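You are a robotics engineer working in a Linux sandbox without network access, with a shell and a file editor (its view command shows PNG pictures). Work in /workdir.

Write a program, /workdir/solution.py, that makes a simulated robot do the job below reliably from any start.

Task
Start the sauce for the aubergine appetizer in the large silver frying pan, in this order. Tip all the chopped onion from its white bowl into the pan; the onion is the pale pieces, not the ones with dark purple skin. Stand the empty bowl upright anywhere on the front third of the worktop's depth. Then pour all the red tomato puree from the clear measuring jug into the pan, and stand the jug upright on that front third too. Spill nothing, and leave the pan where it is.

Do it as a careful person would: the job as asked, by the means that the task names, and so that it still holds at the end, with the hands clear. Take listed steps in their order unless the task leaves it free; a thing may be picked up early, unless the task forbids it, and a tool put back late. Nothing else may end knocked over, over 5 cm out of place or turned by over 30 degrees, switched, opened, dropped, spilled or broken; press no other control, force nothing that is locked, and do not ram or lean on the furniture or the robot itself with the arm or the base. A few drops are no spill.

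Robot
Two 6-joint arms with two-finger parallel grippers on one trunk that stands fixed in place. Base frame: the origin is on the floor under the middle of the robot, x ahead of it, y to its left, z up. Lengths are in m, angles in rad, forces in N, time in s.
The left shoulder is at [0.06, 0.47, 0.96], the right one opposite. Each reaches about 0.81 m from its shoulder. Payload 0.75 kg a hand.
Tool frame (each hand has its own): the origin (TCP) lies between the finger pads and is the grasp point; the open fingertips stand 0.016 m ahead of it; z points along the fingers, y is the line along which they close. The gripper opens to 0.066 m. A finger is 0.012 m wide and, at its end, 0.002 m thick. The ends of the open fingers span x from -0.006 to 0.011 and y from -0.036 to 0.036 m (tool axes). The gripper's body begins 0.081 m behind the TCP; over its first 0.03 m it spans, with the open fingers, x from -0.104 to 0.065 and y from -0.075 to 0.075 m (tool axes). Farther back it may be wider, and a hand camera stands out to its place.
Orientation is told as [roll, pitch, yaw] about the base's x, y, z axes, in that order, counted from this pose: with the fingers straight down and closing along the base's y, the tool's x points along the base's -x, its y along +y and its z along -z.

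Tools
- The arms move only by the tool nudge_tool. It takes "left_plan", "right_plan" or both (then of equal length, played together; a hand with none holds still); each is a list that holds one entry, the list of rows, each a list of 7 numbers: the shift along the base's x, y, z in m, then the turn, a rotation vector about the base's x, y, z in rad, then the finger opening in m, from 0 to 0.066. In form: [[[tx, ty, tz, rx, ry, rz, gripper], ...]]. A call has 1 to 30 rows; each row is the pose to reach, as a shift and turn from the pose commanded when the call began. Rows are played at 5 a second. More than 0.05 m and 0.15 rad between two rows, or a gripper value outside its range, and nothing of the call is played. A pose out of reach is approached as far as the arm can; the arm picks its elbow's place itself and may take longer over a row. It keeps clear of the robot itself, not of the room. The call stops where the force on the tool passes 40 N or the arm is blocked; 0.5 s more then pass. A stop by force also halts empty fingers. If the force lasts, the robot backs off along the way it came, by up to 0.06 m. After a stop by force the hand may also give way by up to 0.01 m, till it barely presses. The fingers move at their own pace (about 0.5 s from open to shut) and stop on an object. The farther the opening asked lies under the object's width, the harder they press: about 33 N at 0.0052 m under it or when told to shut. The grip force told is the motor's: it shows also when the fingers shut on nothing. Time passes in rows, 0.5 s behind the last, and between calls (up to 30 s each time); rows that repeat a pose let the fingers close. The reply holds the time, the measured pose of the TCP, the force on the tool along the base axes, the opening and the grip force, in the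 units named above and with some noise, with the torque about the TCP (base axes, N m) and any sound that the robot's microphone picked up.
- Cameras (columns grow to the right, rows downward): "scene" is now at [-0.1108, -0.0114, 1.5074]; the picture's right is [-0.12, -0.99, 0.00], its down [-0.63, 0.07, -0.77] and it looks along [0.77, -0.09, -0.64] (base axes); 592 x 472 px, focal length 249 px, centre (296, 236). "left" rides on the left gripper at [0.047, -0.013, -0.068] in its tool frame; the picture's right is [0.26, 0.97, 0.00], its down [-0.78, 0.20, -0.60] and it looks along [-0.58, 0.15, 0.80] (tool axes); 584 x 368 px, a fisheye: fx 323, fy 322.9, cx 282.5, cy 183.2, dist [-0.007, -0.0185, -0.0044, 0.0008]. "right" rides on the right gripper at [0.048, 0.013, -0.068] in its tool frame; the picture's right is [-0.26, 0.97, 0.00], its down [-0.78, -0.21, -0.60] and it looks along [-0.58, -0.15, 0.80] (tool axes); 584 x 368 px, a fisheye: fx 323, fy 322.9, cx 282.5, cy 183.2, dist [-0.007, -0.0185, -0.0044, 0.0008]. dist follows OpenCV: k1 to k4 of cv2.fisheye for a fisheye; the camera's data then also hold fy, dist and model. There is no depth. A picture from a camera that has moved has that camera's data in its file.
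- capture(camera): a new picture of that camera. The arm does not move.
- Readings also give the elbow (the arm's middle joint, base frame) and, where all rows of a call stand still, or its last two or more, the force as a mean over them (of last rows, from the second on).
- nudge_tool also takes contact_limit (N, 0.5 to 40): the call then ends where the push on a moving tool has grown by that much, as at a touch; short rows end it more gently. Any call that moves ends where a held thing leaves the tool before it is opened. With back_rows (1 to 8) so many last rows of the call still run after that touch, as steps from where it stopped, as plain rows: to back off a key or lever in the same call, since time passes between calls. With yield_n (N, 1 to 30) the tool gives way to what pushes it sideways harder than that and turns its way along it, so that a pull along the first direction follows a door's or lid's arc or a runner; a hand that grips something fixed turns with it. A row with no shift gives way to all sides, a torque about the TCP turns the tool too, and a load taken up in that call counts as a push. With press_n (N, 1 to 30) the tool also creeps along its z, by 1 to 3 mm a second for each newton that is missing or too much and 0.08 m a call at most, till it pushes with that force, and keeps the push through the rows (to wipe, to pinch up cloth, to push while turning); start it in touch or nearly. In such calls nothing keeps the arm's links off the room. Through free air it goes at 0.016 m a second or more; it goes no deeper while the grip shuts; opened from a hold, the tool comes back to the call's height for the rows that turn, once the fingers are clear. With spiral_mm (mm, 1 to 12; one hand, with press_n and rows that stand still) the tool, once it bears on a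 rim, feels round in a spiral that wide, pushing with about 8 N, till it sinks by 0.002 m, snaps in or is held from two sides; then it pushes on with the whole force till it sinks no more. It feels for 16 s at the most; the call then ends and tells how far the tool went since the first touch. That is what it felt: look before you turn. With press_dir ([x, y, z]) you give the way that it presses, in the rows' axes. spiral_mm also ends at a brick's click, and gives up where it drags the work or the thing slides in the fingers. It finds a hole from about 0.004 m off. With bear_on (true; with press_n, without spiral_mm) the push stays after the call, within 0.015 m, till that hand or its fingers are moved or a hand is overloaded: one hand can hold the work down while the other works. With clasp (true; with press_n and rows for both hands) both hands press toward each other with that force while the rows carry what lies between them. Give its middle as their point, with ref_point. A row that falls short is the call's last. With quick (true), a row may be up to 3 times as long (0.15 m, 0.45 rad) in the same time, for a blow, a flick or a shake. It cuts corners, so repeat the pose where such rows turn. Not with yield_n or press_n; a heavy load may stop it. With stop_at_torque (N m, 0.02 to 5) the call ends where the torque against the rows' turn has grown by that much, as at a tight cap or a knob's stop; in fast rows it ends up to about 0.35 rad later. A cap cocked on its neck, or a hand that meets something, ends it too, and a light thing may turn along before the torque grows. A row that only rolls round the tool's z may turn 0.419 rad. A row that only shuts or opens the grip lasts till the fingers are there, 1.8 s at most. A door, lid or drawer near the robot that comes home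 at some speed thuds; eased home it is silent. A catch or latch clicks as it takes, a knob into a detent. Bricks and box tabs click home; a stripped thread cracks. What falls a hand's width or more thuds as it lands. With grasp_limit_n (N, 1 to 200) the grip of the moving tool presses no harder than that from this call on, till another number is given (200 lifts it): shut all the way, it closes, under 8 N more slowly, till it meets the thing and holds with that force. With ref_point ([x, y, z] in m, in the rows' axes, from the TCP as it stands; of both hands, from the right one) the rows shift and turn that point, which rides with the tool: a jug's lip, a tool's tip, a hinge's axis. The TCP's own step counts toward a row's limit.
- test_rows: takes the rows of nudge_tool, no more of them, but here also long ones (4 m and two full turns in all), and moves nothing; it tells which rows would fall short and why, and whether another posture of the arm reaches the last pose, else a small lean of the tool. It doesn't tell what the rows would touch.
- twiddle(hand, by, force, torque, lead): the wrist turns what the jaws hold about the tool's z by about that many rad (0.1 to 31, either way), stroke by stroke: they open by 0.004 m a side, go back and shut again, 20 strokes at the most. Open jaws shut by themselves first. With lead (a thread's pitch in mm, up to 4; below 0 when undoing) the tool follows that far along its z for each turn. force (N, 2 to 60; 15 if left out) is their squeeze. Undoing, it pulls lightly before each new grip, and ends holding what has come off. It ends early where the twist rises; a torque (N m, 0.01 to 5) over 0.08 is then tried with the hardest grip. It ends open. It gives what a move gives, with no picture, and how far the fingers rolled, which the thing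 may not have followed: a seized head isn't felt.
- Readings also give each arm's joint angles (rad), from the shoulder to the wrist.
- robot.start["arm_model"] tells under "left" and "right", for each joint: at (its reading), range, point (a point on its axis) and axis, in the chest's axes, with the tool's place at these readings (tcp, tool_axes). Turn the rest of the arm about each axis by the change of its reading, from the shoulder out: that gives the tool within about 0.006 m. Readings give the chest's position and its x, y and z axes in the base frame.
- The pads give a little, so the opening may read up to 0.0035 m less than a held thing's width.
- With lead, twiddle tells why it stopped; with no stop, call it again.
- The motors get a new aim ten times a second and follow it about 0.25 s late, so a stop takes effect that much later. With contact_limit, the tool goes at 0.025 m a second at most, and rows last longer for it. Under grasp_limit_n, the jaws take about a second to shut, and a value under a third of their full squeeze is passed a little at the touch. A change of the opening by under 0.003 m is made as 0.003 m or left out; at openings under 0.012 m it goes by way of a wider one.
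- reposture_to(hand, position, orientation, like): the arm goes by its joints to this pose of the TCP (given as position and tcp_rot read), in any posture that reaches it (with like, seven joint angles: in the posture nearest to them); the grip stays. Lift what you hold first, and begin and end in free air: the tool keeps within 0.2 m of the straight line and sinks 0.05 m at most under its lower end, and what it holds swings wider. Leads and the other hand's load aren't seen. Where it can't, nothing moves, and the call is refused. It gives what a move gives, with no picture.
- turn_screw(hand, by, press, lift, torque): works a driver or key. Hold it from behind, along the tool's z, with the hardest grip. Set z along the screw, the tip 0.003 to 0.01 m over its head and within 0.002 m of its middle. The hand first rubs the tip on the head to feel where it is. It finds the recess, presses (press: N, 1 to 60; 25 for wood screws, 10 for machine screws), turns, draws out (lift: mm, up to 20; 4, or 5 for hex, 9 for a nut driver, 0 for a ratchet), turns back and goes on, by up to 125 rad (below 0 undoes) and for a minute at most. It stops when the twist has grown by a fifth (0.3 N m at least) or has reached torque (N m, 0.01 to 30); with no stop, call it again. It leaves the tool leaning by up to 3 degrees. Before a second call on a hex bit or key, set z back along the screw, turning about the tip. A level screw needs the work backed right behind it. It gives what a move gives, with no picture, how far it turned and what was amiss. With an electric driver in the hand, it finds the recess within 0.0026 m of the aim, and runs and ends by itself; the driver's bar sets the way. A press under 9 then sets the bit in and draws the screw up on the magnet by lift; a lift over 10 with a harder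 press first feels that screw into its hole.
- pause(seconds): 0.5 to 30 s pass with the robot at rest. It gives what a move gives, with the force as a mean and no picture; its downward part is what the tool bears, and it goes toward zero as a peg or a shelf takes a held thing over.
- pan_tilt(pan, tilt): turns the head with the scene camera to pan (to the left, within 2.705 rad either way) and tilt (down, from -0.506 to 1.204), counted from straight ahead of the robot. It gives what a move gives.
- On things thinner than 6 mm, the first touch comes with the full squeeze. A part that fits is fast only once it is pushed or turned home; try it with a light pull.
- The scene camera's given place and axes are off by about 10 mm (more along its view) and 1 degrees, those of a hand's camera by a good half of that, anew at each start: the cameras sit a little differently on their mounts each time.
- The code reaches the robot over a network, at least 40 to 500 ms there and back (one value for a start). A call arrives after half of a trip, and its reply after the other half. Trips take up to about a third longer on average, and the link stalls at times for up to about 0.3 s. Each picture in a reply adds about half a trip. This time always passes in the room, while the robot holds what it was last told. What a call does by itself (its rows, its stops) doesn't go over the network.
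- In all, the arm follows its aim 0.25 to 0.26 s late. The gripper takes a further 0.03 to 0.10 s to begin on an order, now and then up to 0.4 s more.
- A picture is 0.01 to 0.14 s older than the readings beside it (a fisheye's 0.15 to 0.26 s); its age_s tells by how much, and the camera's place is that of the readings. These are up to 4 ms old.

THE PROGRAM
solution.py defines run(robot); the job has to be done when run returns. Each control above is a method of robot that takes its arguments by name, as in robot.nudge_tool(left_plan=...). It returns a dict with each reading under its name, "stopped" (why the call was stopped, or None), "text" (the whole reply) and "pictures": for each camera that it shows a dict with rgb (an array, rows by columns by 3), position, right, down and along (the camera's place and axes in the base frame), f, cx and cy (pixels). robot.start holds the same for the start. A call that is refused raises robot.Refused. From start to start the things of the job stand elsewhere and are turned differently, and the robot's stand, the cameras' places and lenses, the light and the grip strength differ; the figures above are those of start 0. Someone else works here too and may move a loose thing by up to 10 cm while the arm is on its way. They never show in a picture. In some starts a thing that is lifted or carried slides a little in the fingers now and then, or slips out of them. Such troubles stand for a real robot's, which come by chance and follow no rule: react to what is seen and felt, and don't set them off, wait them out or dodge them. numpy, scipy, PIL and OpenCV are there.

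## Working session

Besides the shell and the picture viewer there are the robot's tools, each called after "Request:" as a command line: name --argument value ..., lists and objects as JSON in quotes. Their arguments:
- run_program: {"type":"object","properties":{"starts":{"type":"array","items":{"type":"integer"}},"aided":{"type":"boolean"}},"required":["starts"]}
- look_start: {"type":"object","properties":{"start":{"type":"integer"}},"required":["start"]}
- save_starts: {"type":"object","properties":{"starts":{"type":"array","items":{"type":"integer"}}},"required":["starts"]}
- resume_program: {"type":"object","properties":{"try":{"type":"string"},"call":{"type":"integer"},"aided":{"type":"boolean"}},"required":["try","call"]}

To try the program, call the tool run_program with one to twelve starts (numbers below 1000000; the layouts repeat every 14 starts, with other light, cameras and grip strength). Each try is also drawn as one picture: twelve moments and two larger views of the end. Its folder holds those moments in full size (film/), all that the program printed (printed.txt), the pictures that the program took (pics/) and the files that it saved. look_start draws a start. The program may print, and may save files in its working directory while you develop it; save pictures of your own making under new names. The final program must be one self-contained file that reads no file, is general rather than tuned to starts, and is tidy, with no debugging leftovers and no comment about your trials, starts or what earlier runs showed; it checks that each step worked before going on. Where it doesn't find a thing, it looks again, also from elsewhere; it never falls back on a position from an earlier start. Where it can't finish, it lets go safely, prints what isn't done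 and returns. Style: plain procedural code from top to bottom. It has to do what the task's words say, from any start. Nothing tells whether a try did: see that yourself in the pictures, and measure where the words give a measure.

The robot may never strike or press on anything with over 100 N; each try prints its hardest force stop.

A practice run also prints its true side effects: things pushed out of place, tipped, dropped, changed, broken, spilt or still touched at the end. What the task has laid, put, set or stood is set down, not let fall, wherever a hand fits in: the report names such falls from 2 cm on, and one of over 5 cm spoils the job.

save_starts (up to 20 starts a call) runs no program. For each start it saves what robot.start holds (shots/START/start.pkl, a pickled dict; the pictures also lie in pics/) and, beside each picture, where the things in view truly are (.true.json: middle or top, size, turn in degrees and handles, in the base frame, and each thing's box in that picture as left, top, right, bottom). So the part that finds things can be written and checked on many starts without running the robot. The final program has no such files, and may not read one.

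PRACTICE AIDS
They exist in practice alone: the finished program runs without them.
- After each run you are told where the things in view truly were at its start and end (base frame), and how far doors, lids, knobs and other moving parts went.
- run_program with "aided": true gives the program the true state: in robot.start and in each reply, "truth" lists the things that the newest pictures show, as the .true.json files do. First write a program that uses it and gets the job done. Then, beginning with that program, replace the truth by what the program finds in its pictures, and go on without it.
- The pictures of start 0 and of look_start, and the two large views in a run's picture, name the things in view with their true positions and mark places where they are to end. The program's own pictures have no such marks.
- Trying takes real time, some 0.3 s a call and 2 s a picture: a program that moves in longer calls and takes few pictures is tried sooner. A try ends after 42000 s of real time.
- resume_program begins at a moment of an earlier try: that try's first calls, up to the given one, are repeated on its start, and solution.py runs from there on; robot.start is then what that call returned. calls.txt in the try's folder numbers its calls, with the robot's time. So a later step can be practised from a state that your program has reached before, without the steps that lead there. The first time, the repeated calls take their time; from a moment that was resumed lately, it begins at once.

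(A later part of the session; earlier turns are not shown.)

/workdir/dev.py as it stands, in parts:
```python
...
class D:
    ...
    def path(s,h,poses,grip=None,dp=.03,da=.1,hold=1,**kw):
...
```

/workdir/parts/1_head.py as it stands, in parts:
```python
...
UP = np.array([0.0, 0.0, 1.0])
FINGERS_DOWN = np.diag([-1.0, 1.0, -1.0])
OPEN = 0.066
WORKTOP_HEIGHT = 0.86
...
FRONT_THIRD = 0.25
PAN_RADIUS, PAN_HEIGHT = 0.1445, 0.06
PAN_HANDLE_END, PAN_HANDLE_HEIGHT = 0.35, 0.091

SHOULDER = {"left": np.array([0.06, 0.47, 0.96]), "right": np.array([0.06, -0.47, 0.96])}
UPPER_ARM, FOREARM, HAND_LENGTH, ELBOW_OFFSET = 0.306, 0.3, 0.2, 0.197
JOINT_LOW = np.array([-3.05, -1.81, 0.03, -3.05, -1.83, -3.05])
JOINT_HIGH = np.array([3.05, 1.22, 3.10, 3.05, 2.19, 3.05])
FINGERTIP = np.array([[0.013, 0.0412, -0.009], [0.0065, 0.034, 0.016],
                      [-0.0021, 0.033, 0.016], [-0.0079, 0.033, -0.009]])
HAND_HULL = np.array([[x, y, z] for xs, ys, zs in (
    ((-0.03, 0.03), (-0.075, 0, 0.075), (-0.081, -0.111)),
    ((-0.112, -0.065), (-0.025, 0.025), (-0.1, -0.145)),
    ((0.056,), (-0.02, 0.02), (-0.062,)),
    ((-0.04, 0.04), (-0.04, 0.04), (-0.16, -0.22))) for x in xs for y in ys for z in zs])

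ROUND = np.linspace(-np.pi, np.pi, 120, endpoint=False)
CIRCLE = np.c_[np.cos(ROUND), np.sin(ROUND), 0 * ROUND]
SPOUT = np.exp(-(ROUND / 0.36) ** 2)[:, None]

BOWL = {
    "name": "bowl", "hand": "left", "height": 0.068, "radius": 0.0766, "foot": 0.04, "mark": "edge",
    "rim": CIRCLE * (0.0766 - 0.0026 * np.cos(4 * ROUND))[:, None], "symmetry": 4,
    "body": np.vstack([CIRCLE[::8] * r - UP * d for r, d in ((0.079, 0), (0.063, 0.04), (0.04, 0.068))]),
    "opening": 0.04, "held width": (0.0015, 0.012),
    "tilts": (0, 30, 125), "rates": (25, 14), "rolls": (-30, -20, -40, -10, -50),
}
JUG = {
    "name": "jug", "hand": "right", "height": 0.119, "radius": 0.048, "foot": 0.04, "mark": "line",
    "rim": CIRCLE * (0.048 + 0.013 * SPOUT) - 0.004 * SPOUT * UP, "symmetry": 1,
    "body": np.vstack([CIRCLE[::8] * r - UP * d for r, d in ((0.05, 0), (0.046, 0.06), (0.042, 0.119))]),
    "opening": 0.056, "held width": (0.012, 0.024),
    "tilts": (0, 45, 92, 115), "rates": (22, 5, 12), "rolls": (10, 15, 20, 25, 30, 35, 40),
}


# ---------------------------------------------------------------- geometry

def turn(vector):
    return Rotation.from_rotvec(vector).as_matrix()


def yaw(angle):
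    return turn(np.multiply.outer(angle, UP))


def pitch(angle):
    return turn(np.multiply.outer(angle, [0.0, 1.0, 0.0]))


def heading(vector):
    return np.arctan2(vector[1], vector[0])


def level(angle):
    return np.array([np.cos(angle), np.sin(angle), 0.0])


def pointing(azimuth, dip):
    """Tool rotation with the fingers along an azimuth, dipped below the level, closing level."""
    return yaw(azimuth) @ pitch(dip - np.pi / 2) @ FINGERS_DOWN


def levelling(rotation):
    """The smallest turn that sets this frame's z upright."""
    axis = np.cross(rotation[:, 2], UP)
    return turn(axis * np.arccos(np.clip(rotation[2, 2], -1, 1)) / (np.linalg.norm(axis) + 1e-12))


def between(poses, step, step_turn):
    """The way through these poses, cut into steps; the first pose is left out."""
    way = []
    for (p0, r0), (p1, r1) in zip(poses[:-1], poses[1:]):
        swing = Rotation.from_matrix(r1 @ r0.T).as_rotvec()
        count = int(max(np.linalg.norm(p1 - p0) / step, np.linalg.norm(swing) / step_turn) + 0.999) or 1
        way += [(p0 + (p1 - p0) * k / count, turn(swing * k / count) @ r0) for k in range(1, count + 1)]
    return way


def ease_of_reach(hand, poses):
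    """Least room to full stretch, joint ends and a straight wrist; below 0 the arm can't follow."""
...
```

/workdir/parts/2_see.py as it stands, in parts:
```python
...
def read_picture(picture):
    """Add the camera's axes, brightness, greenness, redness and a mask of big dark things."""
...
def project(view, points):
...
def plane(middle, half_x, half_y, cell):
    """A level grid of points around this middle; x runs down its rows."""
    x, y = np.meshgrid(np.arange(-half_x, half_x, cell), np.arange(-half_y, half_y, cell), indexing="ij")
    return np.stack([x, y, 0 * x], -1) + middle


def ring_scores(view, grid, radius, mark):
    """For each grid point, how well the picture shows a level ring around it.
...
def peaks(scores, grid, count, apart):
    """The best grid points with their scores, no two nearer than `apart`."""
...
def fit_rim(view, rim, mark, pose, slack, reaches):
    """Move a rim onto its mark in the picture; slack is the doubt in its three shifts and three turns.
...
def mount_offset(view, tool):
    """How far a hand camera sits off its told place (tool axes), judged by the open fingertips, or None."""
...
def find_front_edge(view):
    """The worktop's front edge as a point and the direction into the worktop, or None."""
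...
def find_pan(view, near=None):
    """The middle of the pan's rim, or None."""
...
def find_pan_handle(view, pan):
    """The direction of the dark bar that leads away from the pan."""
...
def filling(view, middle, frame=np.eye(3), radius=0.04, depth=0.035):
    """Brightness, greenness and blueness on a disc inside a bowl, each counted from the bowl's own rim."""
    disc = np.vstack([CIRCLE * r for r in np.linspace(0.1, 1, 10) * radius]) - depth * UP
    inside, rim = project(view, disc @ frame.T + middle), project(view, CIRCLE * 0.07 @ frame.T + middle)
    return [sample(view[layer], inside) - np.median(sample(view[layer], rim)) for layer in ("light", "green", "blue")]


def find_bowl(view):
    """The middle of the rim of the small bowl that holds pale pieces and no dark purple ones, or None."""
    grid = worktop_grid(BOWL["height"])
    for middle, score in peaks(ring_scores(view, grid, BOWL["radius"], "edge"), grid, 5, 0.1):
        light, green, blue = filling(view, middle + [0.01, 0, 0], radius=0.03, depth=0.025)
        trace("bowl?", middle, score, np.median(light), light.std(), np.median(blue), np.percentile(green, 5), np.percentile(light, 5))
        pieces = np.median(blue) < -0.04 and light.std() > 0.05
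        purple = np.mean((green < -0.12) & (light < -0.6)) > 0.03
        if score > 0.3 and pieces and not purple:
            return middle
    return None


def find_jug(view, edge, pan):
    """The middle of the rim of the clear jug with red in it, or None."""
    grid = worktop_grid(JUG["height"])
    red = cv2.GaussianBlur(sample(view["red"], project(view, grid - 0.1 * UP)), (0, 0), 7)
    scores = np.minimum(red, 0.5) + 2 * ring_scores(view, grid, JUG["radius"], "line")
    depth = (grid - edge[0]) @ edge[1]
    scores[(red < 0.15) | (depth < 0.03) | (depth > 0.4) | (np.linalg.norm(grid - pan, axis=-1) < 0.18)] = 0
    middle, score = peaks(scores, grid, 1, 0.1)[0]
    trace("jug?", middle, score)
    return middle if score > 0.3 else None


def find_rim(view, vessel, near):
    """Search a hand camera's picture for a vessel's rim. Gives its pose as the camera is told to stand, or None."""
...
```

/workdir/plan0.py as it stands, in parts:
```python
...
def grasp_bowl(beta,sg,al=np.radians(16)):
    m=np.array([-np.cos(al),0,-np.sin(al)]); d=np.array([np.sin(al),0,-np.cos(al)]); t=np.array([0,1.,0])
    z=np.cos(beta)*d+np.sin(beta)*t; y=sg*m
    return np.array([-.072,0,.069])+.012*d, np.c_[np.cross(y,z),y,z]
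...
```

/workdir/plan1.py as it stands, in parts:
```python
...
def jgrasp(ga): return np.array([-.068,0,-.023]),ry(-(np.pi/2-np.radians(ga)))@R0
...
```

View /workdir/v/m.png

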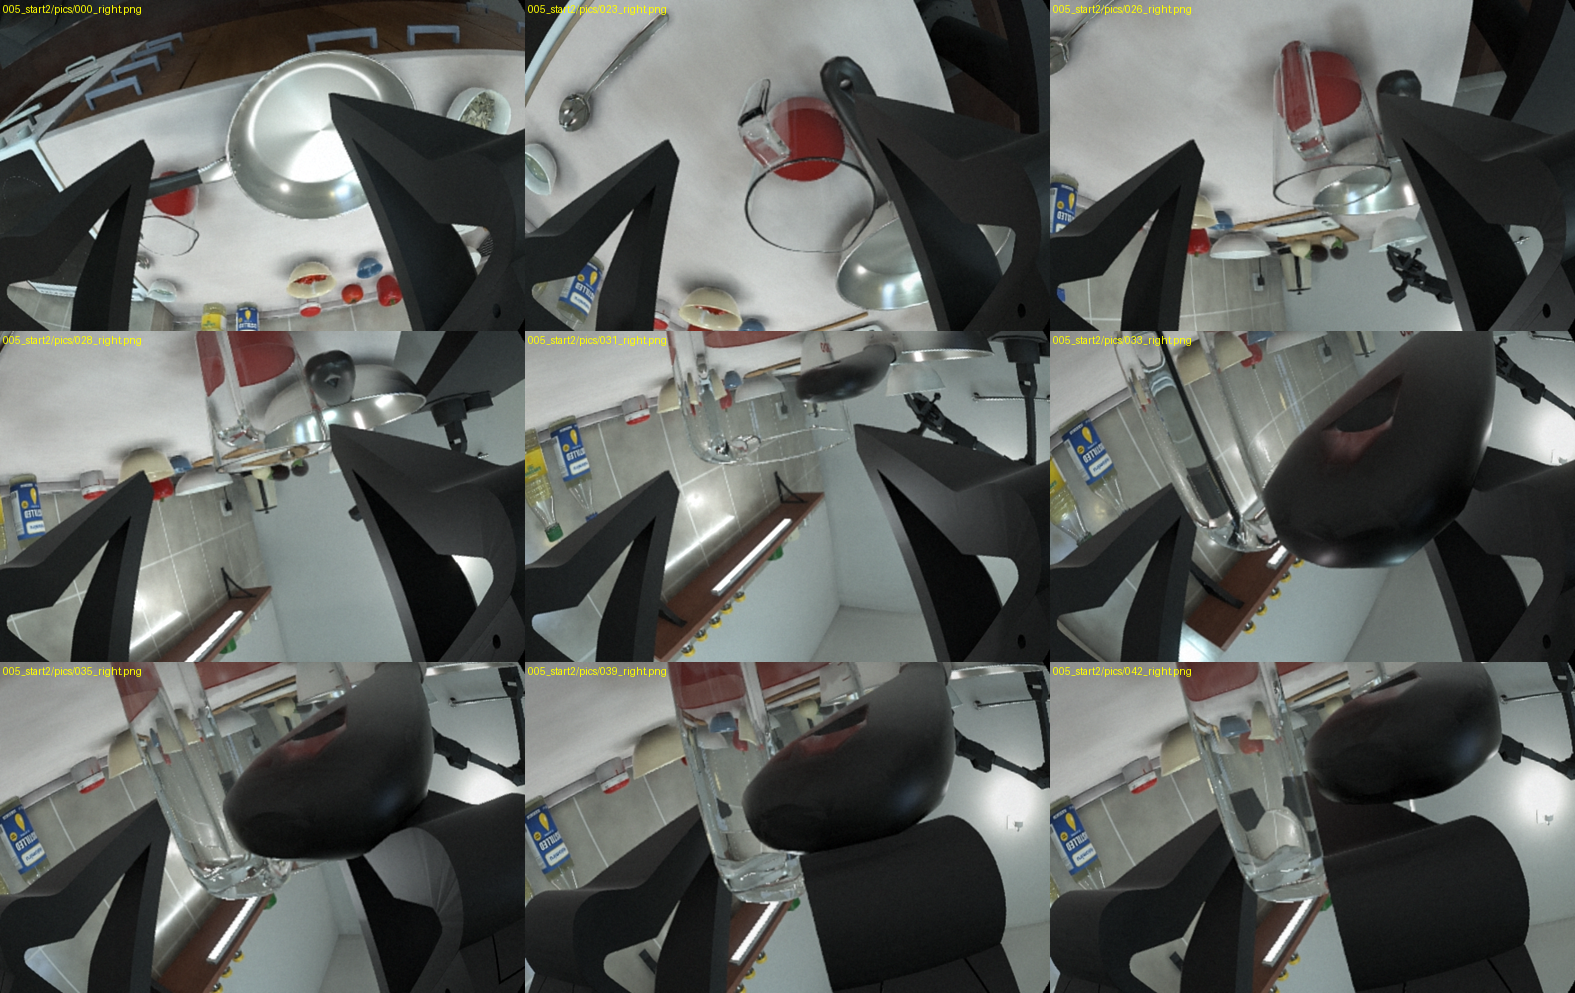

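```bash
cd /workdir; python3 - <<'E'
import re
s=open('parts/1_head.py').read()
a=s.index('BOWL = {'); b=s.index('# ---------------------------------------------------------------- geometry')
s=s[:a]+'''BOWL = {
    "name": "bowl", "hand": "left", "height": 0.068, "radius": 0.0766, "mark": "edge", "symmetry": 4,
    "rim": CIRCLE * (0.0766 - 0.0026 * np.cos(4 * ROUND))[:, None],
    "body": np.vstack([CIRCLE[::8] * r - UP * d for r, d in ((0.079, 0), (0.063, 0.04), (0.04, 0.068))]),
    "grip point": np.array([-0.0713, 0, -0.0115]), "grip turn": np.radians([0, -16, 90, 45]),
    "opening": 0.04, "held width": (0.0012, 0.012),
    "tilts": (0, 40, 125), "tilt rates": (25, 14), "rolls": (-30, -20, -40, -10, -50),
}
JUG = {
    "name": "jug", "hand": "right", "height": 0.119, "radius": 0.048, "mark": "line", "symmetry": 1,
    "rim": CIRCLE * (0.048 + 0.013 * SPOUT) - 0.004 * SPOUT * UP,
    "body": np.vstack([CIRCLE[::8] * r - UP * d for r, d in ((0.05, 0), (0.046, 0.06), (0.042, 0.119))]),
    "grip point": np.array([-0.069, 0, -0.023]), "grip turn": np.radians([0, 0, 0, 5]),
    "opening": 0.056, "held width": (0.012, 0.024),
    "tilts": (0, 45, 95, 120), "tilt rates": (22, 5, 12), "rolls": (10, 15, 20, 25, 30, 35, 40),
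}


class Unfinished(Exception):
    """The job can't be carried on."""


'''+s[b:]
s=s.replace('''def heading(vector):''','''def swing(start, end):
    """The rotation vector that takes one frame to another."""
    return Rotation.from_matrix(end @ start.T).as_rotvec()


def heading(vector):''')
s=s.replace('''        swing = Rotation.from_matrix(r1 @ r0.T).as_rotvec()
        count = int(max(np.linalg.norm(p1 - p0) / step, np.linalg.norm(swing) / step_turn) + 0.999) or 1
        way += [(p0 + (p1 - p0) * k / count, turn(swing * k / count) @ r0) for k in range(1, count + 1)]
''','''        whole = swing(r0, r1)
        count = int(max(np.linalg.norm(p1 - p0) / step, np.linalg.norm(whole) / step_turn) + 0.999) or 1
        shares = np.arange(1, count + 1)[:, None] / count
        way += zip(p0 + shares * (p1 - p0), turn(shares * whole) @ r0)
''')
s=s.replace('''def between(poses, step, step_turn):
    """The way through these poses, cut into steps; the first pose is left out."""
    way = []
''','''def between(poses, step=0.03, step_turn=0.12):
    """The way through these poses, cut into steps."""
    way = [poses[0]]
''')
open('parts/1_head.py','w').write(s)
E
python3 - <<'E'
import sys; sys.path.insert(0,'/workdir')
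import numpy as np
exec(open('/workdir/parts/1_head.py').read())
from plan0 import grasp_bowl
from plan1 import jgrasp
g,G=grasp_bowl(np.radians(45),1); print(g,G.round(3))
print((pitch(np.radians(-16))@pointing(np.radians(90),np.radians(45))).round(3))
print(jgrasp(5)[1].round(3),pointing(0,np.radians(5)).round(3))
E
```

```text
[-0.06869235  0.          0.05746486] [[ 0.195 -0.961  0.195]
 [-0.707  0.     0.707]
 [-0.68  -0.276 -0.68 ]]
[[ 0.195 -0.961  0.195]
 [-0.707  0.     0.707]
 [-0.68  -0.276 -0.68 ]]
[[-0.087  0.     0.996]
 [ 0.     1.     0.   ]
 [-0.996  0.    -0.087]] [[-0.087  0.     0.996]
 [ 0.     1.     0.   ]
 [-0.996  0.    -0.087]]
```

```bash
cd /workdir; python3 - <<'E'
s=open('parts/1_head.py').read()
a=s.index('ROUND = np.linspace'); b=s.index('class Unfinished')
vessels=s[a:b]; s=s[:a]+"\n"+s[b:]
vessels=vessels.replace('''"grip point": np.array([-0.0713, 0, -0.0115]), "grip turn": np.radians([0, -16, 90, 45]),''','''"grasp": (np.array([-0.0713, 0, -0.0115]), pitch(np.radians(-16)) @ pointing(np.pi / 2, np.pi / 4)),''')
vessels=vessels.replace('''"grip point": np.array([-0.069, 0, -0.023]), "grip turn": np.radians([0, 0, 0, 5]),''','''"grasp": (np.array([-0.069, 0, -0.023]), pointing(0, np.radians(5))),''')
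s=s.rstrip()+"\n\n\n# ---------------------------------------------------------------- the two vessels\n\n"+vessels
open('parts/1_head.py','w').write(s)
E
cat > parts/3_plan.py <<'E'
# ---------------------------------------------------------------- planning

def holding(vessel, pose):
    """The tool's pose when it holds the vessel at this pose."""
    return pose[0] + pose[1] @ vessel["grasp"][0], pose[1] @ vessel["grasp"][1]


def raised(pose, rise):
    return pose[0] + rise * UP, pose[1]


def backed_off(tool, distance):
    return tool[0] - distance * tool[1][:, 2], tool[1]


def pan_distances(kitchen, points):
    """Level distances of points from the pan's middle and from the line of its handle."""
    offset = (points - kitchen["pan"]) * [1, 1, 0]
    along = np.clip(offset @ kitchen["handle"], PAN_RADIUS, PAN_HANDLE_END)
    return np.linalg.norm(offset, axis=-1), np.linalg.norm(offset - along[..., None] * kitchen["handle"], axis=-1)


def room_below(kitchen, points):
    """How far points are above the worktop, the food in the pan, its rim or its handle."""
    from_middle, from_handle = pan_distances(kitchen, points)
    heights = np.select([from_handle < 0.035, from_middle < 0.08, from_middle < PAN_RADIUS + 0.025],
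                        [PAN_HANDLE_HEIGHT, 0.03, PAN_HEIGHT], 0)
    return points[..., 2] - WORKTOP_HEIGHT - heights


def carried(vessel, pose):
    """The vessel straight above this pose, high enough to pass over the pan and its handle."""
    return raised(pose, WORKTOP_HEIGHT + vessel["carry"] + vessel["height"] - pose[0][2])


def tipping(vessel, kitchen, direction, roll, tilts):
    """Tool poses that tip the vessel about its lip, which stays as low over the pan as is safe.

    The vessel tips toward `direction`; its x axis is turned away from that by `roll`.
    """
    frames = yaw(direction) @ pitch(tilts) @ yaw(-roll)
    lip = vessel["rim"][np.argmax(vessel["rim"] @ level(roll))]
    homeward = level(heading(SHOULDER[vessel["hand"]] - kitchen["pan"]))
    spot = kitchen["pan"] + 0.02 * homeward - 0.025 * level(direction)
    point, frame = vessel["grasp"]
    solid = np.vstack([vessel["body"], HAND_HULL @ frame.T + point])
    room = room_below(kitchen, spot + (solid - lip) @ frames.transpose(0, 2, 1)).min(1)
    rises = np.maximum(CLEARANCE - room, LIP_HEIGHT)
    rises = np.max(rises - 0.08 * np.abs(tilts - tilts[:, None]), axis=1)
    return [holding(vessel, (spot + rise * UP - frame @ lip, frame)) for rise, frame in zip(rises, frames)]


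def plan_pour(vessel, kitchen, pose):
    """The easiest way to tip the vessel that is lifted from this pose: ease, direction and roll."""
    tilts = np.radians(np.linspace(0, vessel["tilts"][-1], 12))
    lifted = holding(vessel, carried(vessel, pose))
    best = (-np.inf, 0, 0)
    for roll in np.radians(vessel["rolls"]):
        for direction in heading(pose[1][:, 0]) + roll + np.radians(np.arange(-120, 121, 6)):
            way = tipping(vessel, kitchen, direction, roll, tilts)
            way = between([holding(vessel, pose), lifted, way[0]], 0.06, 0.25) + way
            best = max(best, (ease_of_reach(vessel["hand"], way), direction, roll))
        if best[0] > EASY:
            break
    return best


def best_side(vessel, kitchen, middle):
    """The pose of a round vessel, turned so that its grasp suits the arm from the approach to the pour."""
    def approach_ease(pose):
        tool = holding(vessel, pose)
        if room_below(kitchen, HAND_HULL @ tool[1].T + tool[0]).min() < CLEARANCE:
            return -np.inf
        return ease_of_reach(vessel["hand"], [backed_off(tool, distance) for distance in (0.13, 0.06, 0)])

    sides = sorted([(middle, yaw(angle)) for angle in ROUND[::5]], key=approach_ease)[-6:]
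    return max(sides, key=lambda pose: min(approach_ease(pose), plan_pour(vessel, kitchen, pose)[0]))


def viewpoint(vessel, kitchen, pose, attempt):
    """A tool pose from which the hand camera sees the whole rim; each attempt gives another."""
    tool = holding(vessel, pose)
    if vessel is BOWL:
        return raised(backed_off(tool, 0.11), 0.03 * attempt)
    place = pose[0] + pose[1] @ [-0.06, 0, 0.07 + 0.025 * attempt]
    frames = [pointing(heading(pose[1][:, 0]) + angle, dip)
              for angle in np.radians([0, -15, 15, -30, 30, -45, 45, -60, 60, -90, 90]) for dip in np.radians([70, 60])]
    return place, max(frames, key=lambda frame: min(ease_of_reach(vessel["hand"], [(place, frame)]), EASY))


def depth_of(kitchen, points):
    """How far points lie behind the worktop's front edge."""
    return (points - kitchen["edge"]) @ kitchen["inward"]


def free_spot(vessel, kitchen, pose):
    """The pose nearest to this one that lies well within the front third and clear of the pan."""
    spots = plane(pose[0], 0.3, 0.3, 0.005).reshape(-1, 3)
    from_middle, from_handle = pan_distances(kitchen, spots)
    fits = ((np.abs(depth_of(kitchen, spots) - FRONT_THIRD / 2) < FRONT_THIRD / 2 - vessel["radius"] - 0.025)
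            & (from_middle > PAN_RADIUS + vessel["radius"] + 0.05) & (from_handle > vessel["radius"] + 0.03))
    for spot in sorted(spots[fits], key=lambda spot: np.linalg.norm(spot - pose[0])):
        if ease_of_reach(vessel["hand"], [holding(vessel, (spot, pose[1]))]) > 0:
            return spot, pose[1]
    return pose


E
cat > parts/4_move.py <<'E'
# ---------------------------------------------------------------- moving

def tool_pose(rig, hand):
    reading = rig["reading"]
    frame = Rotation.from_euler("xyz", reading[hand + "_tcp_rot"]).as_matrix() @ FINGERS_DOWN
    return np.array(reading[hand + "_position"]), frame


def follow(rig, hand, way):
    """Take the hand along poses, one a row, from the first; False if the robot stopped it.

    The soft joints trail their command. What the hand is off at a call's start is made up during the call.
    """
    ends = np.linspace(0, len(way) - 1, (len(way) + 28) // 30 + 1).round().astype(int)
    for first, last in zip(ends[:-1], ends[1:]):
        (start, start_frame), (place, frame) = way[first], tool_pose(rig, hand)
        rows = []
        for count, (point, rotation) in enumerate(way[first + 1:last + 1], 1):
            share = count / (last - first)
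            shift = point - start + share * (start - place)
            twist = swing(start_frame, turn(share * swing(frame, start_frame)) @ rotation)
            rows.append([*shift.tolist(), *twist.tolist(), rig["grip"][hand]])
        rig["reading"] = rig["robot"].nudge_tool(**{hand + "_plan": [rows]})
        trace_move(rig, hand, way[last])
        if rig["reading"]["stopped"]:
            return False
    return True


def go(rig, hand, *goals, speed=0.12, turn_speed=0.5):
    return follow(rig, hand, between([tool_pose(rig, hand), *goals], speed / 5, turn_speed / 5))


def settle(rig, hand, goal):
    """Work off what friction has left between the hand and its goal; False if it stays well off."""
    for _ in range(4):
        place, frame = tool_pose(rig, hand)
        if np.linalg.norm(goal[0] - place) < 0.003 and np.linalg.norm(swing(frame, goal[1])) < 0.03:
            break
        if not go(rig, hand, goal, speed=0.05):
            return False
    return np.linalg.norm(goal[0] - tool_pose(rig, hand)[0]) < 0.012


def travel(rig, hand, goal):
    """Bring an empty hand to a pose: up first, then across, then down."""
    start = tool_pose(rig, hand)
    height = max(TRAVEL_HEIGHT, min(start[0][2], goal[0][2]))
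    over = [raised(pose, max(0, height - pose[0][2])) for pose in (start, goal)]
    return go(rig, hand, *over, goal)


def set_grip(rig, hand, opening):
    rig["grip"][hand] = opening
    follow(rig, hand, [tool_pose(rig, hand)] * 5)


def holds(rig, vessel):
    low, high = vessel["held width"]
    return low < rig["reading"][vessel["hand"] + "_grip_width"] < high


def capture(rig, camera):
    """A new picture; a hand camera's place is corrected by what its fingertips have shown."""
    reply = rig["robot"].capture(camera=camera)
    view = read_picture(reply["pictures"][camera])
    trace_picture(rig, camera, reply)
    if camera != "scene":
        tool = tool_pose(rig, camera)
        if camera not in rig["mount"] and rig["grip"][camera] == OPEN:
            offset = mount_offset(view, tool)
            trace("mount", camera, offset)
            if offset is not None:
                rig["mount"][camera] = offset
        view["position"] += tool[1] @ rig["mount"].get(camera, np.zeros(3))
    return view


def park(rig, hand, dip=30):
    """Bring the open hand out to its side, clear of the worktop and of the head camera's view."""
    side = np.sign(SHOULDER[hand][1])
    rig["grip"][hand] = OPEN
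    return travel(rig, hand, (SHOULDER[hand] + [0.3, 0.08 * side, 0.2], pointing(-0.2 * side, np.radians(dip))))


E
cat > parts/5_job.py <<'E'
# ---------------------------------------------------------------- the job

def get_ready(rig):
    """Park both hands and learn how their cameras sit."""
    for hand in SHOULDER:
        for dip in (30, 15, 45, 60):
            if not park(rig, hand, dip):
                raise Unfinished("the %s hand can't move aside" % hand)
            capture(rig, hand)
            if hand in rig["mount"]:
                break


def survey(rig, vessel):
    """Find the worktop's edge, the pan and the vessel with the head camera, from several directions if need be."""
    for pan, tilt in HEAD_DIRECTIONS:
        rig["reading"] = rig["robot"].pan_tilt(pan=pan, tilt=tilt)
        view = capture(rig, "scene")
        edge, middle = find_front_edge(view), find_pan(view)
        if edge is None or middle is None:
            continue
        kitchen = {"edge": edge[0], "inward": edge[1], "pan": middle, "handle": find_pan_handle(view, middle)}
        seen = find_bowl(view) if vessel is BOWL else find_jug(view, kitchen)
        trace("survey", kitchen["edge"], kitchen["inward"], kitchen["pan"], kitchen["handle"], seen)
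        if seen is not None:
            return kitchen, seen
    raise Unfinished("the worktop, the pan or the %s can't be seen" % vessel["name"])


def shifted(kitchen, shift):
    """The head camera's findings, moved by how far it has proved to be off."""
    shift = shift * [1, 1, 0]
    return dict(kitchen, edge=kitchen["edge"] + shift, pan=kitchen["pan"] + shift)


def look(rig, vessel, near):
    """The vessel's pose and the picture it was found in by the hand camera, or None.

    The hand is turned a few degrees from its reading, which the level rim reveals.
    """
    view = capture(rig, vessel["hand"])
    pose = find_rim(view, vessel, near)
    if pose is None:
        return None
    place, upright = tool_pose(rig, vessel["hand"])[0], levelling(pose[1])
    middle = place + upright @ (pose[0] - place)
    trace("look", middle, np.degrees(heading((upright @ pose[1])[:, 0])), "left over", left_over(view, vessel, pose))
    trace_truth(rig, vessel, middle)
    if abs(middle[2] - WORKTOP_HEIGHT - vessel["height"]) > 0.02:
        return None
    return (middle, upright @ pose[1]), left_over(view, vessel, pose)


def locate(rig, vessel, kitchen, pose):
    """Look at the vessel from above until it stands where it is expected. Gives its pose and if it is filled, or None."""
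    hand, misses = vessel["hand"], 0
    rig["grip"][hand] = OPEN
    for _ in range(5):
        goal = viewpoint(vessel, kitchen, pose, misses)
        travel(rig, hand, goal) if np.linalg.norm(goal[0] - tool_pose(rig, hand)[0]) > 0.15 else go(rig, hand, goal)
        found = look(rig, vessel, pose[0])
        if found is None:
            misses += 1
            if misses > 2:
                return None
            continue
        (middle, frame), filled = found
        moved = np.linalg.norm(middle - pose[0])
        if vessel is BOWL:
            frame = best_side(vessel, kitchen, middle)[1] if moved > 0.05 else pose[1]
        moved += vessel["radius"] * np.linalg.norm(swing(pose[1], frame))
        pose = (middle, frame)
        if moved < 0.015:
            return pose, filled
    return None


def take(rig, vessel, pose, seen):
    """Grasp the vessel, if the head camera still shows it where it was seen."""
    hand, tool = vessel["hand"], holding(vessel, pose)
    ready = backed_off(tool, 0.05)
    if not go(rig, hand, (backed_off(tool, 0.06)[0] * [1, 1, 0] + UP * (pose[0][2] + 0.05), tool[1])):
        return False
    rig["grip"][hand] = vessel["opening"]
    if not (go(rig, hand, ready, speed=0.08) and settle(rig, hand, ready)):
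        return False
    now = spot_vessel(capture(rig, "scene"), vessel, seen)
    trace("still there?", now, seen)
    if now is None or np.linalg.norm(now - seen) > 0.012:
        return False
    if go(rig, hand, tool, speed=0.05) and settle(rig, hand, tool):
        set_grip(rig, hand, 0.0)
        trace_truth(rig, vessel, pose[0], True)
    return holds(rig, vessel)


def let_go(rig, vessel):
    """Open the fingers and draw the hand back the way it came."""
    hand = vessel["hand"]
    set_grip(rig, hand, vessel["opening"])
    clear = backed_off(tool_pose(rig, hand), 0.06)
    go(rig, hand, clear, speed=0.06)
    go(rig, hand, raised(clear, max(0, WORKTOP_HEIGHT + vessel["height"] + 0.06 - clear[0][2])))


def pour(rig, vessel, kitchen, pose):
    """Lift the vessel, empty it over the pan and bring it upright again; False if that was cut short."""
    hand = vessel["hand"]
    ease, direction, roll = plan_pour(vessel, kitchen, pose)
    trace("plan", ease, np.degrees(direction), np.degrees(roll))
    if ease < 0:
        raise Unfinished("the arm can't tip the %s over the pan" % vessel["name"])
    stages = zip(vessel["tilts"], vessel["tilts"][1:], vessel["tilt rates"])
    tilts = np.radians(np.concatenate([np.arange(start, end, rate / 5) for start, end, rate in stages]))
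    way = tipping(vessel, kitchen, direction, roll, tilts)
    if not (go(rig, hand, holding(vessel, carried(vessel, pose)), speed=0.06) and holds(rig, vessel)):
        return False
    trace_truth(rig, vessel, None, True)
    over = raised(way[0], max(0, holding(vessel, carried(vessel, pose))[0][2] - way[0][0][2]))
    if not (go(rig, hand, over, way[0], speed=0.08, turn_speed=0.35) and holds(rig, vessel)):
        return False
    trace_truth(rig, vessel, None, True)
    back = np.searchsorted(tilts, tilts[-1] - np.radians(12))
    shake = [way[back], way[-1]] * vessel["shakes"]
    done = follow(rig, hand, way) and follow(rig, hand, between([way[-1], *shake], 0.04, 0.11) + [way[-1]] * 10)
    trace_truth(rig, vessel, None, True)
    reached = np.argmin([np.linalg.norm(swing(frame, tool_pose(rig, hand)[1])) for _, frame in way])
    stops = np.searchsorted(tilts, np.arange(tilts[reached], 0, -0.1))
    go(rig, hand, *[way[at] for at in stops], way[0], over, speed=0.2, turn_speed=0.7)
    return done and holds(rig, vessel)


def stand(rig, vessel, pose):
    """Carry the vessel to this pose and lower it until the worktop stops it."""
    hand, tool = vessel["hand"], holding(vessel, pose)
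    above = holding(vessel, carried(vessel, pose))
    if tool_pose(rig, hand)[0][2] > tool[0][2] + 0.03:
        if not (go(rig, hand, above, speed=0.1) and settle(rig, hand, above)):
            return
        go(rig, hand, raised(tool, 0.025), speed=0.06)
    stalls = 0
    for _ in range(16):
        height = tool_pose(rig, hand)[0][2]
        if not (holds(rig, vessel) and go(rig, hand, raised(tool, height - 0.006 - tool[0][2]))):
            return
        stalls = stalls + 1 if height - tool_pose(rig, hand)[0][2] < 0.002 else 0
        trace_truth(rig, vessel, None, True)
        if stalls >= (2 if height - tool[0][2] < 0.005 else 4):
            return


def empty_and_stand(rig, vessel):
    """Empty one vessel into the pan and stand it on the front third, until a look from above shows both."""
    hand, poured = vessel["hand"], False
    for _ in range(6):
        kitchen, seen = survey(rig, vessel)
        if vessel is BOWL:
            guess = best_side(vessel, kitchen, seen)
        else:
            guess = (seen, yaw(heading(seen - SHOULDER[hand]) + np.pi / 3))
        found = locate(rig, vessel, kitchen, guess)
        if found is not None:
            pose = found[0]
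            if take(rig, vessel, pose, seen):
                kitchen = shifted(kitchen, pose[0] - seen)
                trace("shift", pose[0] - seen, "pan", kitchen["pan"], "edge", kitchen["edge"])
                poured = pour(rig, vessel, kitchen, pose)
                pose = free_spot(vessel, kitchen, pose)
                trace("spot", pose[0])
                if holds(rig, vessel):
                    stand(rig, vessel, pose)
            let_go(rig, vessel)
            if poured:
                found = locate(rig, vessel, kitchen, pose)
                park(rig, hand)
                return
        park(rig, hand)
    raise Unfinished("the %s could not be emptied and stood down" % vessel["name"])


def run(robot):
    rig = {"robot": robot, "reading": robot.start, "grip": {"left": OPEN, "right": OPEN}, "mount": {}}
    try:
        get_ready(rig)
        for vessel in (BOWL, JUG):
            empty_and_stand(rig, vessel)
    except (Unfinished, robot.Refused) as reason:
        print("Not done:", reason)
    trace_end(rig)
E
cat > parts/0_trace.py <<'E'
import pickle
COUNT = [0]
LOG = []
TRUTH = {}
def trace(*a, picture=None):
    print("   .", *[np.round(x, 3).tolist() if isinstance(x, (np.ndarray, float, np.floating)) else x for x in a])
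    if picture is not None:
        view, rim, pose = picture
        im = view["rgb"].copy()
        for p in project(view, rim @ pose[1].T + pose[0]):
            if np.abs(p).max() < 2000:
                cv2.circle(im, (int(round(p[0])), int(round(p[1]))), 1, (255, 0, 255), -1)
        COUNT[0] += 1
        cv2.imwrite("fit%02d.png" % COUNT[0], im[..., ::-1])
def trace_move(rig, h, goal):
    r = rig["reading"]; p, R = tool_pose(rig, h)
    print("t%.1f" % r["clock"], h[0], p.round(3), "err", ((p - goal[0]) * 1000).round().astype(int), np.degrees(swing(goal[1], R)).round().astype(int), "F", np.round(r[h + "_contact_force"]).astype(int),
          "q", np.round(np.delete(r[h + "_joint angles"], 2), 1), "w", r[h + "_grip_width"], round(r[h + "_finger_force"]), r["stopped"] or "",
          *[l for l in r["text"].split("\n") if "sound" in l or "short" in l or "hear" in l])
def trace_picture(rig, camera, reply):
    for t in reply.get("truth", []):
        TRUTH[t["name"]] = t
    LOG.append({"camera": camera, "picture": reply["pictures"][camera], "truth": dict(TRUTH), "grip": dict(rig["grip"]), "mount": dict(rig["mount"]),
                "reading": {k: v for k, v in rig["reading"].items() if k not in ("pictures", "truth", "arm_model")}})
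def trace_truth(rig, vessel, middle, refresh=False):
    if "truth" not in rig["robot"].start:
        return
    if refresh:
        trace_picture(rig, "scene", rig["robot"].capture(camera="scene"))
    t = TRUTH["onion bowl" if vessel is BOWL else "tomato jug"]
    true = np.array(t["centre"]) + UP * vessel["height"] / 2
    if vessel is JUG:
        true -= 0.011 * level(np.radians(t["yaw"]))
    print("   TRUE", t["centre"], "yaw", t["yaw"], "tilt", t["tilt"], t["foot_top_z"], "" if middle is None else ("ERR", ((middle - true) * 1000).round().tolist()))
def trace_end(rig):
    pickle.dump(LOG, open("log.pkl", "wb"))


E
python3 - <<'E'
s=open('/workdir/parts/1_head.py').read()
s=s.replace('''PAN_HANDLE_END, PAN_HANDLE_HEIGHT = 0.35, 0.091
''','''PAN_HANDLE_END, PAN_HANDLE_HEIGHT = 0.35, 0.091
CLEARANCE = 0.025
LIP_HEIGHT = 0.015
TRAVEL_HEIGHT = 1.06
EASY = 0.6
HEAD_DIRECTIONS = ((0.0, 0.75), (0.25, 0.7), (-0.25, 0.7), (0.0, 0.5), (0.5, 0.8), (-0.5, 0.8))
''')
s=s.replace('''"opening": 0.04, "held width": (0.0012, 0.012),''','''"opening": 0.04, "held width": (0.0012, 0.012), "carry": 0.09, "shakes": 2,''')
s=s.replace('''"opening": 0.056, "held width": (0.012, 0.024),''','''"opening": 0.056, "held width": (0.012, 0.024), "carry": 0.12, "shakes": 0,''')
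open('/workdir/parts/1_head.py','w').write(s)
s=open('/workdir/parts/2_see.py').read()
s=s.replace('''def find_jug(view, edge, pan):''','''def find_jug(view, kitchen):''').replace('''    depth = (grid - edge[0]) @ edge[1]
''','''    depth = depth_of(kitchen, grid)
''').replace('np.linalg.norm(grid - pan, axis=-1) < 0.18','pan_distances(kitchen, grid)[0] < 0.18')
s=s.replace('''    return middle if score > 0.3 else None


def find_rim''','''    return spot_vessel(view, JUG, middle) if score > 0.3 else None


def spot_vessel(view, vessel, near):
    """The middle of a vessel's rim close to this point, as the head camera shows it, or None."""
    grid = plane(near, 0.04, 0.04, 0.002)
    wide = plane(near, 0.14, 0.14, 0.002)
    scores = ring_scores(view, wide, vessel["radius"], vessel["mark"])
    scores[np.linalg.norm(wide - near, axis=-1) > 0.04] = -1
    middle, _ = peaks(scores, wide, 1, 0.1)[0]
    slack = np.array([0.01, 0.01, 1e-4, 1e-3, 1e-3, 1e-3])
    pose, matching, seen = fit_rim(view, CIRCLE * vessel["radius"], vessel["mark"], (middle, np.eye(3)), slack, (3, 2))
    trace("spot", pose[0], matching, seen)
    return pose[0] if matching > max(40, 0.5 * seen) else None


def left_over(view, vessel, pose):
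    light, green, blue = filling(view, *pose)
    return np.array([np.median(light), light.std(), np.median(blue), np.median(green)])


def find_rim''')
s=s.replace('''        if score > 0.3 and pieces and not purple:
            return middle
''','''        if score > 0.3 and pieces and not purple:
            return spot_vessel(view, BOWL, middle)
''')
open('/workdir/parts/2_see.py','w').write(s.rstrip()+"\n\n\n")
E
cat > build.sh <<'E'
#!/bin/bash
cd /workdir; cat parts/1_head.py parts/0_trace.py parts/2_see.py parts/3_plan.py parts/4_move.py parts/5_job.py > solution.py; cp solution.py see.py
E
chmod +x build.sh; ./build.sh
cat > t9.py <<'E'
from see import *
import time
for pan,b in (((.45,-.05),(.459,.237)),((.55,-.05),(.618,.218)),((.5,0),(.557,.284)),((.55,0),(.574,.279)),((.45,0),(.489,.282))):
    k=dict(pan=np.r_[pan,.92],handle=np.array([0,-1.,0]),edge=np.array([pan[0]-.093,0,.83]),inward=np.array([1.,0,0]))
    t=time.time(); pose=best_side(BOWL,k,np.r_[b,.928]); pl=plan_pour(BOWL,k,pose)
    tl=np.radians(np.arange(0,126,15.)); lipz=lambda V,pl:[round((p-R@V['grasp'][1].T@V['grasp'][0]+R@V['grasp'][1].T@V['rim'][np.argmax(V['rim']@level(pl[2]))])[2],3) for p,R in tipping(V,k,pl[1],pl[2],tl)]
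    print(pan,'bowl psi',np.degrees(heading(pose[1][:,0])).round(),'ease %.2f'%pl[0],np.degrees(pl[1:]).round(),np.array(lipz(BOWL,pl)),'spot',free_spot(BOWL,k,pose)[0].round(3),round(time.time()-t,1))
    pose=(np.r_[pan[0]+.065,pan[1]-.271,.979],yaw(np.pi/2)); pl=plan_pour(JUG,k,pose); v=viewpoint(JUG,k,pose,0)
    print('     jug ease %.2f'%pl[0],np.degrees(pl[1:]).round(),np.array(lipz(JUG,pl)),'spot',free_spot(JUG,k,pose)[0].round(3),'view',v[1][:,2].round(2),ease_of_reach('right',[v]).round(2))
E
python3 t9.py
```

```text
(0.45, -0.05) bowl psi -45.0 ease 1.42 [-129.  -30.] [1.013 1.001 0.985 0.966 0.946 0.935 0.935 0.935 0.941] spot [0.459 0.237 0.928] 0.2
     jug ease 1.23 [128.  20.] [1.091 1.077 1.063 1.042 1.021 1.    0.979 0.958 0.937] spot [ 0.53  -0.321  0.979] view [ 0.    0.34 -0.94] 1.82
(0.55, -0.05) bowl psi -45.0 ease 1.04 [-135.  -30.] [1.013 1.001 0.985 0.966 0.946 0.935 0.935 0.935 0.941] spot [0.603 0.218 0.928] 0.2
     jug ease 0.57 [136.  40.] [1.092 1.079 1.066 1.045 1.025 1.004 0.983 0.962 0.941] spot [ 0.63  -0.321  0.979] view [ 0.25  0.43 -0.87] 0.92
(0.5, 0) bowl psi -15.0 ease 1.38 [-123.  -30.] [1.013 1.001 0.985 0.966 0.946 0.935 0.935 0.935 0.941] spot [0.552 0.284 0.928] 0.2
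     jug ease 1.06 [126.  30.] [1.092 1.08  1.067 1.046 1.025 1.004 0.983 0.962 0.941] spot [ 0.58  -0.271  0.979] view [ 0.    0.34 -0.94] 0.64
(0.55, 0) bowl psi -30.0 ease 1.58 [-132.  -30.] [1.013 1.001 0.985 0.966 0.946 0.935 0.935 0.935 0.941] spot [0.574 0.279 0.928] 0.2
     jug ease 0.78 [125.  35.] [1.092 1.077 1.069 1.048 1.027 1.006 0.985 0.964 0.943] spot [ 0.63  -0.271  0.979] view [ 0.25  0.43 -0.87] 0.86
(0.45, 0) bowl psi -30.0 ease 1.46 [-120.  -30.] [1.013 1.001 0.985 0.966 0.946 0.935 0.935 0.935 0.941] spot [0.489 0.282 0.928] 0.2
     jug ease 1.11 [133.  25.] [1.091 1.078 1.058 1.037 1.016 0.996 0.975 0.954 0.935] spot [ 0.53  -0.271  0.979] view [ 0.    0.34 -0.94] 1.72
```

```bash
cd /workdir; python3 - <<'E'
s=open('parts/3_plan.py').read()
a=s.index('def best_side'); b=s.index('def viewpoint')
s=s[:a]+'''def best_side(vessel, kitchen, middle):
    """The pose of a round vessel, turned so that its grasp suits the arm and needs little turning to pour."""
    def merit(pose):
        tool = holding(vessel, pose)
        if room_below(kitchen, HAND_HULL @ tool[1].T + tool[0]).min() < CLEARANCE:
            return -np.inf
        approach = ease_of_reach(vessel["hand"], [backed_off(tool, distance) for distance in (0.13, 0.06, 0)])
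        ease, direction, roll = plan_pour(vessel, kitchen, pose)
        return min(approach, ease, 1) - 0.2 * abs(direction - roll - heading(pose[1][:, 0]))

    return max([(middle, yaw(angle)) for angle in ROUND[::5]], key=merit)


'''+s[b:]
s=s.replace('0.08 * np.abs(tilts','0.16 * np.abs(tilts')
open('parts/3_plan.py','w').write(s)
E
./build.sh; python3 t9.py
```

```text
(0.45, -0.05) bowl psi -120.0 ease 1.15 [-144.  -30.] [1.013 1.001 0.985 0.966 0.946 0.935 0.935 0.935 0.941] spot [0.459 0.237 0.928] 1.1
     jug ease 0.64 [129.  15.] [1.091 1.076 1.061 1.036 0.994 0.965 0.935 0.935 0.935] spot [ 0.53  -0.321  0.979] view [ 0.    0.34 -0.94] 1.82
(0.55, -0.05) bowl psi -120.0 ease 0.99 [-132.  -30.] [1.013 1.001 0.985 0.966 0.946 0.935 0.935 0.935 0.941] spot [0.603 0.218 0.928] 1.4
     jug ease 0.57 [136.  40.] [1.092 1.079 1.066 1.044 1.002 0.974 0.959 0.935 0.935] spot [ 0.63  -0.321  0.979] view [ 0.25  0.43 -0.87] 0.92
(0.5, 0) bowl psi -120.0 ease 1.29 [-138.  -30.] [1.013 1.001 0.985 0.966 0.946 0.935 0.935 0.935 0.941] spot [0.552 0.284 0.928] 1.6
     jug ease 1.12 [126.  30.] [1.092 1.08  1.067 1.045 1.018 0.977 0.948 0.935 0.935] spot [ 0.58  -0.271  0.979] view [ 0.    0.34 -0.94] 0.64
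(0.55, 0) bowl psi -120.0 ease 1.47 [-132.  -30.] [1.013 1.001 0.985 0.966 0.946 0.935 0.935 0.935 0.941] spot [0.574 0.279 0.928] 1.4
     jug ease 0.78 [125.  35.] [1.092 1.077 1.069 1.047 1.021 0.992 0.961 0.935 0.935] spot [ 0.63  -0.271  0.979] view [ 0.25  0.43 -0.87] 0.86
(0.45, 0) bowl psi -120.0 ease 1.08 [-138.  -30.] [1.013 1.001 0.985 0.966 0.946 0.935 0.935 0.935 0.941] spot [0.489 0.282 0.928] 1.1
     jug ease 1.20 [133.  25.] [1.091 1.078 1.058 1.016 0.989 0.96  0.943 0.935 0.935] spot [ 0.53  -0.271  0.979] view [ 0.    0.34 -0.94] 1.72
```

Request:
run_program --starts '[2]' --aided true

```text
start 2: the program ran to its end; ended at 116 s after 70 calls; force stops 0; side effects: none; picture: runs/007_start2/film.png
truly, at the start (base frame, m): onion bowl middle [0.459, 0.237, 0.895], turned 153.0 degrees; frying pan middle [0.45, -0.153, 0.905], turned -90.0 degrees; worktop top [0.482, 0.214, 0.86], turned -90.0 degrees; tomato jug middle [0.515, -0.332, 0.92], turned -90.0 degrees
truly, at the end (base frame, m): onion bowl middle [0.459, 0.237, 0.895], turned 153.0 degrees; frying pan middle [0.45, -0.153, 0.905], turned -90.0 degrees; worktop top [0.482, 0.214, 0.86], turned -90.0 degrees; tomato jug middle [0.515, -0.332, 0.92], turned -90.0 degrees; aubergine bowl middle [0.48, 0.75, 0.903], turned -90.0 degrees; oven temperature knob middle [0.332, -0.657, 0.811], turned to 0.0 degrees (shut 0.0, open 250.0); oven mode knob middle [0.332, -0.772, 0.811], turned to 0.0 degrees (shut 0.0, open 120.0); aubergine middle [0.685, 0.649, 0.923], turned -98.0 degrees; garlic bulb middle [0.69, 0.49, 0.908], turned -90.0 degrees; tablespoon middle [0.65, -0.5, 0.869], turned 0.0 degrees
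truly, parts that move: oven temperature knob turns from 0 (shut) to 250 (open) degrees: 0 at the start, 0 to 0 on the way, 0 at the end; oven mode knob turns from 0 (shut) to 120 (open) degrees: 0 at the start, 0 to 0 on the way, 0 at the end; kitchen scale tare button slides from 0 (shut) to 2 (open) mm: -0 at the start, -0 to -0 on the way, -0 at the end
 4 -2 -9] q [-0.7 -0.6  2.1  0.9  1.1 -1.1] w 0.066 0 
   . bowl? [0.441, 0.26, 0.928] 0.5120000243186951 -0.16699999570846558 0.14300000667572021 -0.09399999678134918 -0.01600000075995922 -0.43700000643730164
   . spot [0.441, 0.261, 0.928] 96 120
   . survey [0.32, 0.098, 0.83] [1.0, 0.0, 0.0] [0.434, -0.032, 0.911] [0.0, -1.0, 0.0] [0.441, 0.261, 0.928]
t89.5 l [0.417 0.377 1.003] err [-3 -3 12] [ 1 -2  0] F [2 0 8] q [-0.  -0.3  2.3  1.   0.7 -1.1] w 0.066 0 
   . rim [0.582, 0.336, 0.918] [4.282, -0.92, 89.726] 62 103 [61, 61, 47, 63]
t91.2 l [0.418 0.381 1.012] err [ -2   1 -10] [0 1 1] F [-10  -3  -5] q [-0.1 -0.3  2.2  0.9  0.8 -1. ] w 0.066 0 
   . rim [0.591, 0.34, 0.923] [3.972, 2.736, -2.793] 56 97 [58, 54, 42, 55]
t93.3 l [0.423 0.38  1.043] err [ 3  0 -8] [ 0  2 -1] F [  1  -2 -10] q [-0.1 -0.3  2.1  0.8  0.9 -0.9] w 0.066 0 
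   . rim [0.593, 0.344, 0.935] [4.264, 2.976, 87.348] 61 108 [59, 52, 40, 64]
t97.2 l [0.361 0.552 1.165] err [1 3 5] [ 0 -1  0] F [ 5  0 -7] q [-0.7 -0.6  2.1  0.9  1.1 -1.1] w 0.066 0 
   . bowl? [0.432, 0.251, 0.928] 0.515999972820282 -0.1550000011920929 0.09200000017881393 -0.09200000017881393 -0.017999999225139618 -0.27300000190734863
   . spot [0.431, 0.252, 0.928] 108 120
   . survey [0.315, 0.098, 0.83] [1.0, 0.0, 0.0] [0.418, -0.038, 0.914] [0.052, -0.999, 0.0] [0.431, 0.252, 0.928]
t105.8 l [0.409 0.367 1.003] err [-1 -4 11] [ 0 -2  0] F [0 0 7] q [-0.  -0.3  2.3  1.   0.7 -1.1] w 0.066 0 
   . rim [0.578, 0.332, 0.918] [4.114, -1.014, 90.574] 54 101 [50, 52, 48, 53]
t107.6 l [0.407 0.371 1.009] err [ -4   0 -12] [0 2 0] F [-5 -2 -8] q [-0.  -0.3  2.3  0.9  0.8 -0.9] w 0.066 0 
   . rim [0.442, 0.234, 0.913] [3.629, -0.194, 57.766] 62 66 [48, 35, 63, 64]
   . look [0.442, 0.228, 0.922] 57.76 left over [-0.3160000145435333, 0.24799999594688416, -0.10300000011920929, -0.032999999821186066]
   TRUE [0.459, 0.237, 0.895] yaw 153.0 tilt 0 [0.86, 0.929] ('ERR', [-17.0, -9.0, -7.0])
t109.6 l [0.42 0.35 1.02] err [-1  3  5] [0 0 0] F [-12   3  -5] q [ 0.1 -0.3  2.2  0.9  0.7 -0.9] w 0.066 0 
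   . rim [0.611, 0.311, 0.914] [3.707, -3.387, 5.498] 58 107 [61, 54, 38, 59]
t111.6 l [0.425 0.347 1.036] err [ 4  0 -9] [0 1 0] F [ -2   1 -10] q [ 0.1 -0.3  2.1  0.8  0.8 -0.8] w 0.066 0 
   . rim [0.622, 0.314, 0.921] [4.587, -0.008, 89.033] 60 107 [61, 60, 45, 62]
t115.8 l [0.363 0.551 1.164] err [3 1 4] [0 0 0] F [  2  -3 -10] q [-0.7 -0.6  2.1  0.9  1.1 -1.1] w 0.066 0 
Not done: the bowl could not be emptied and stood down
```

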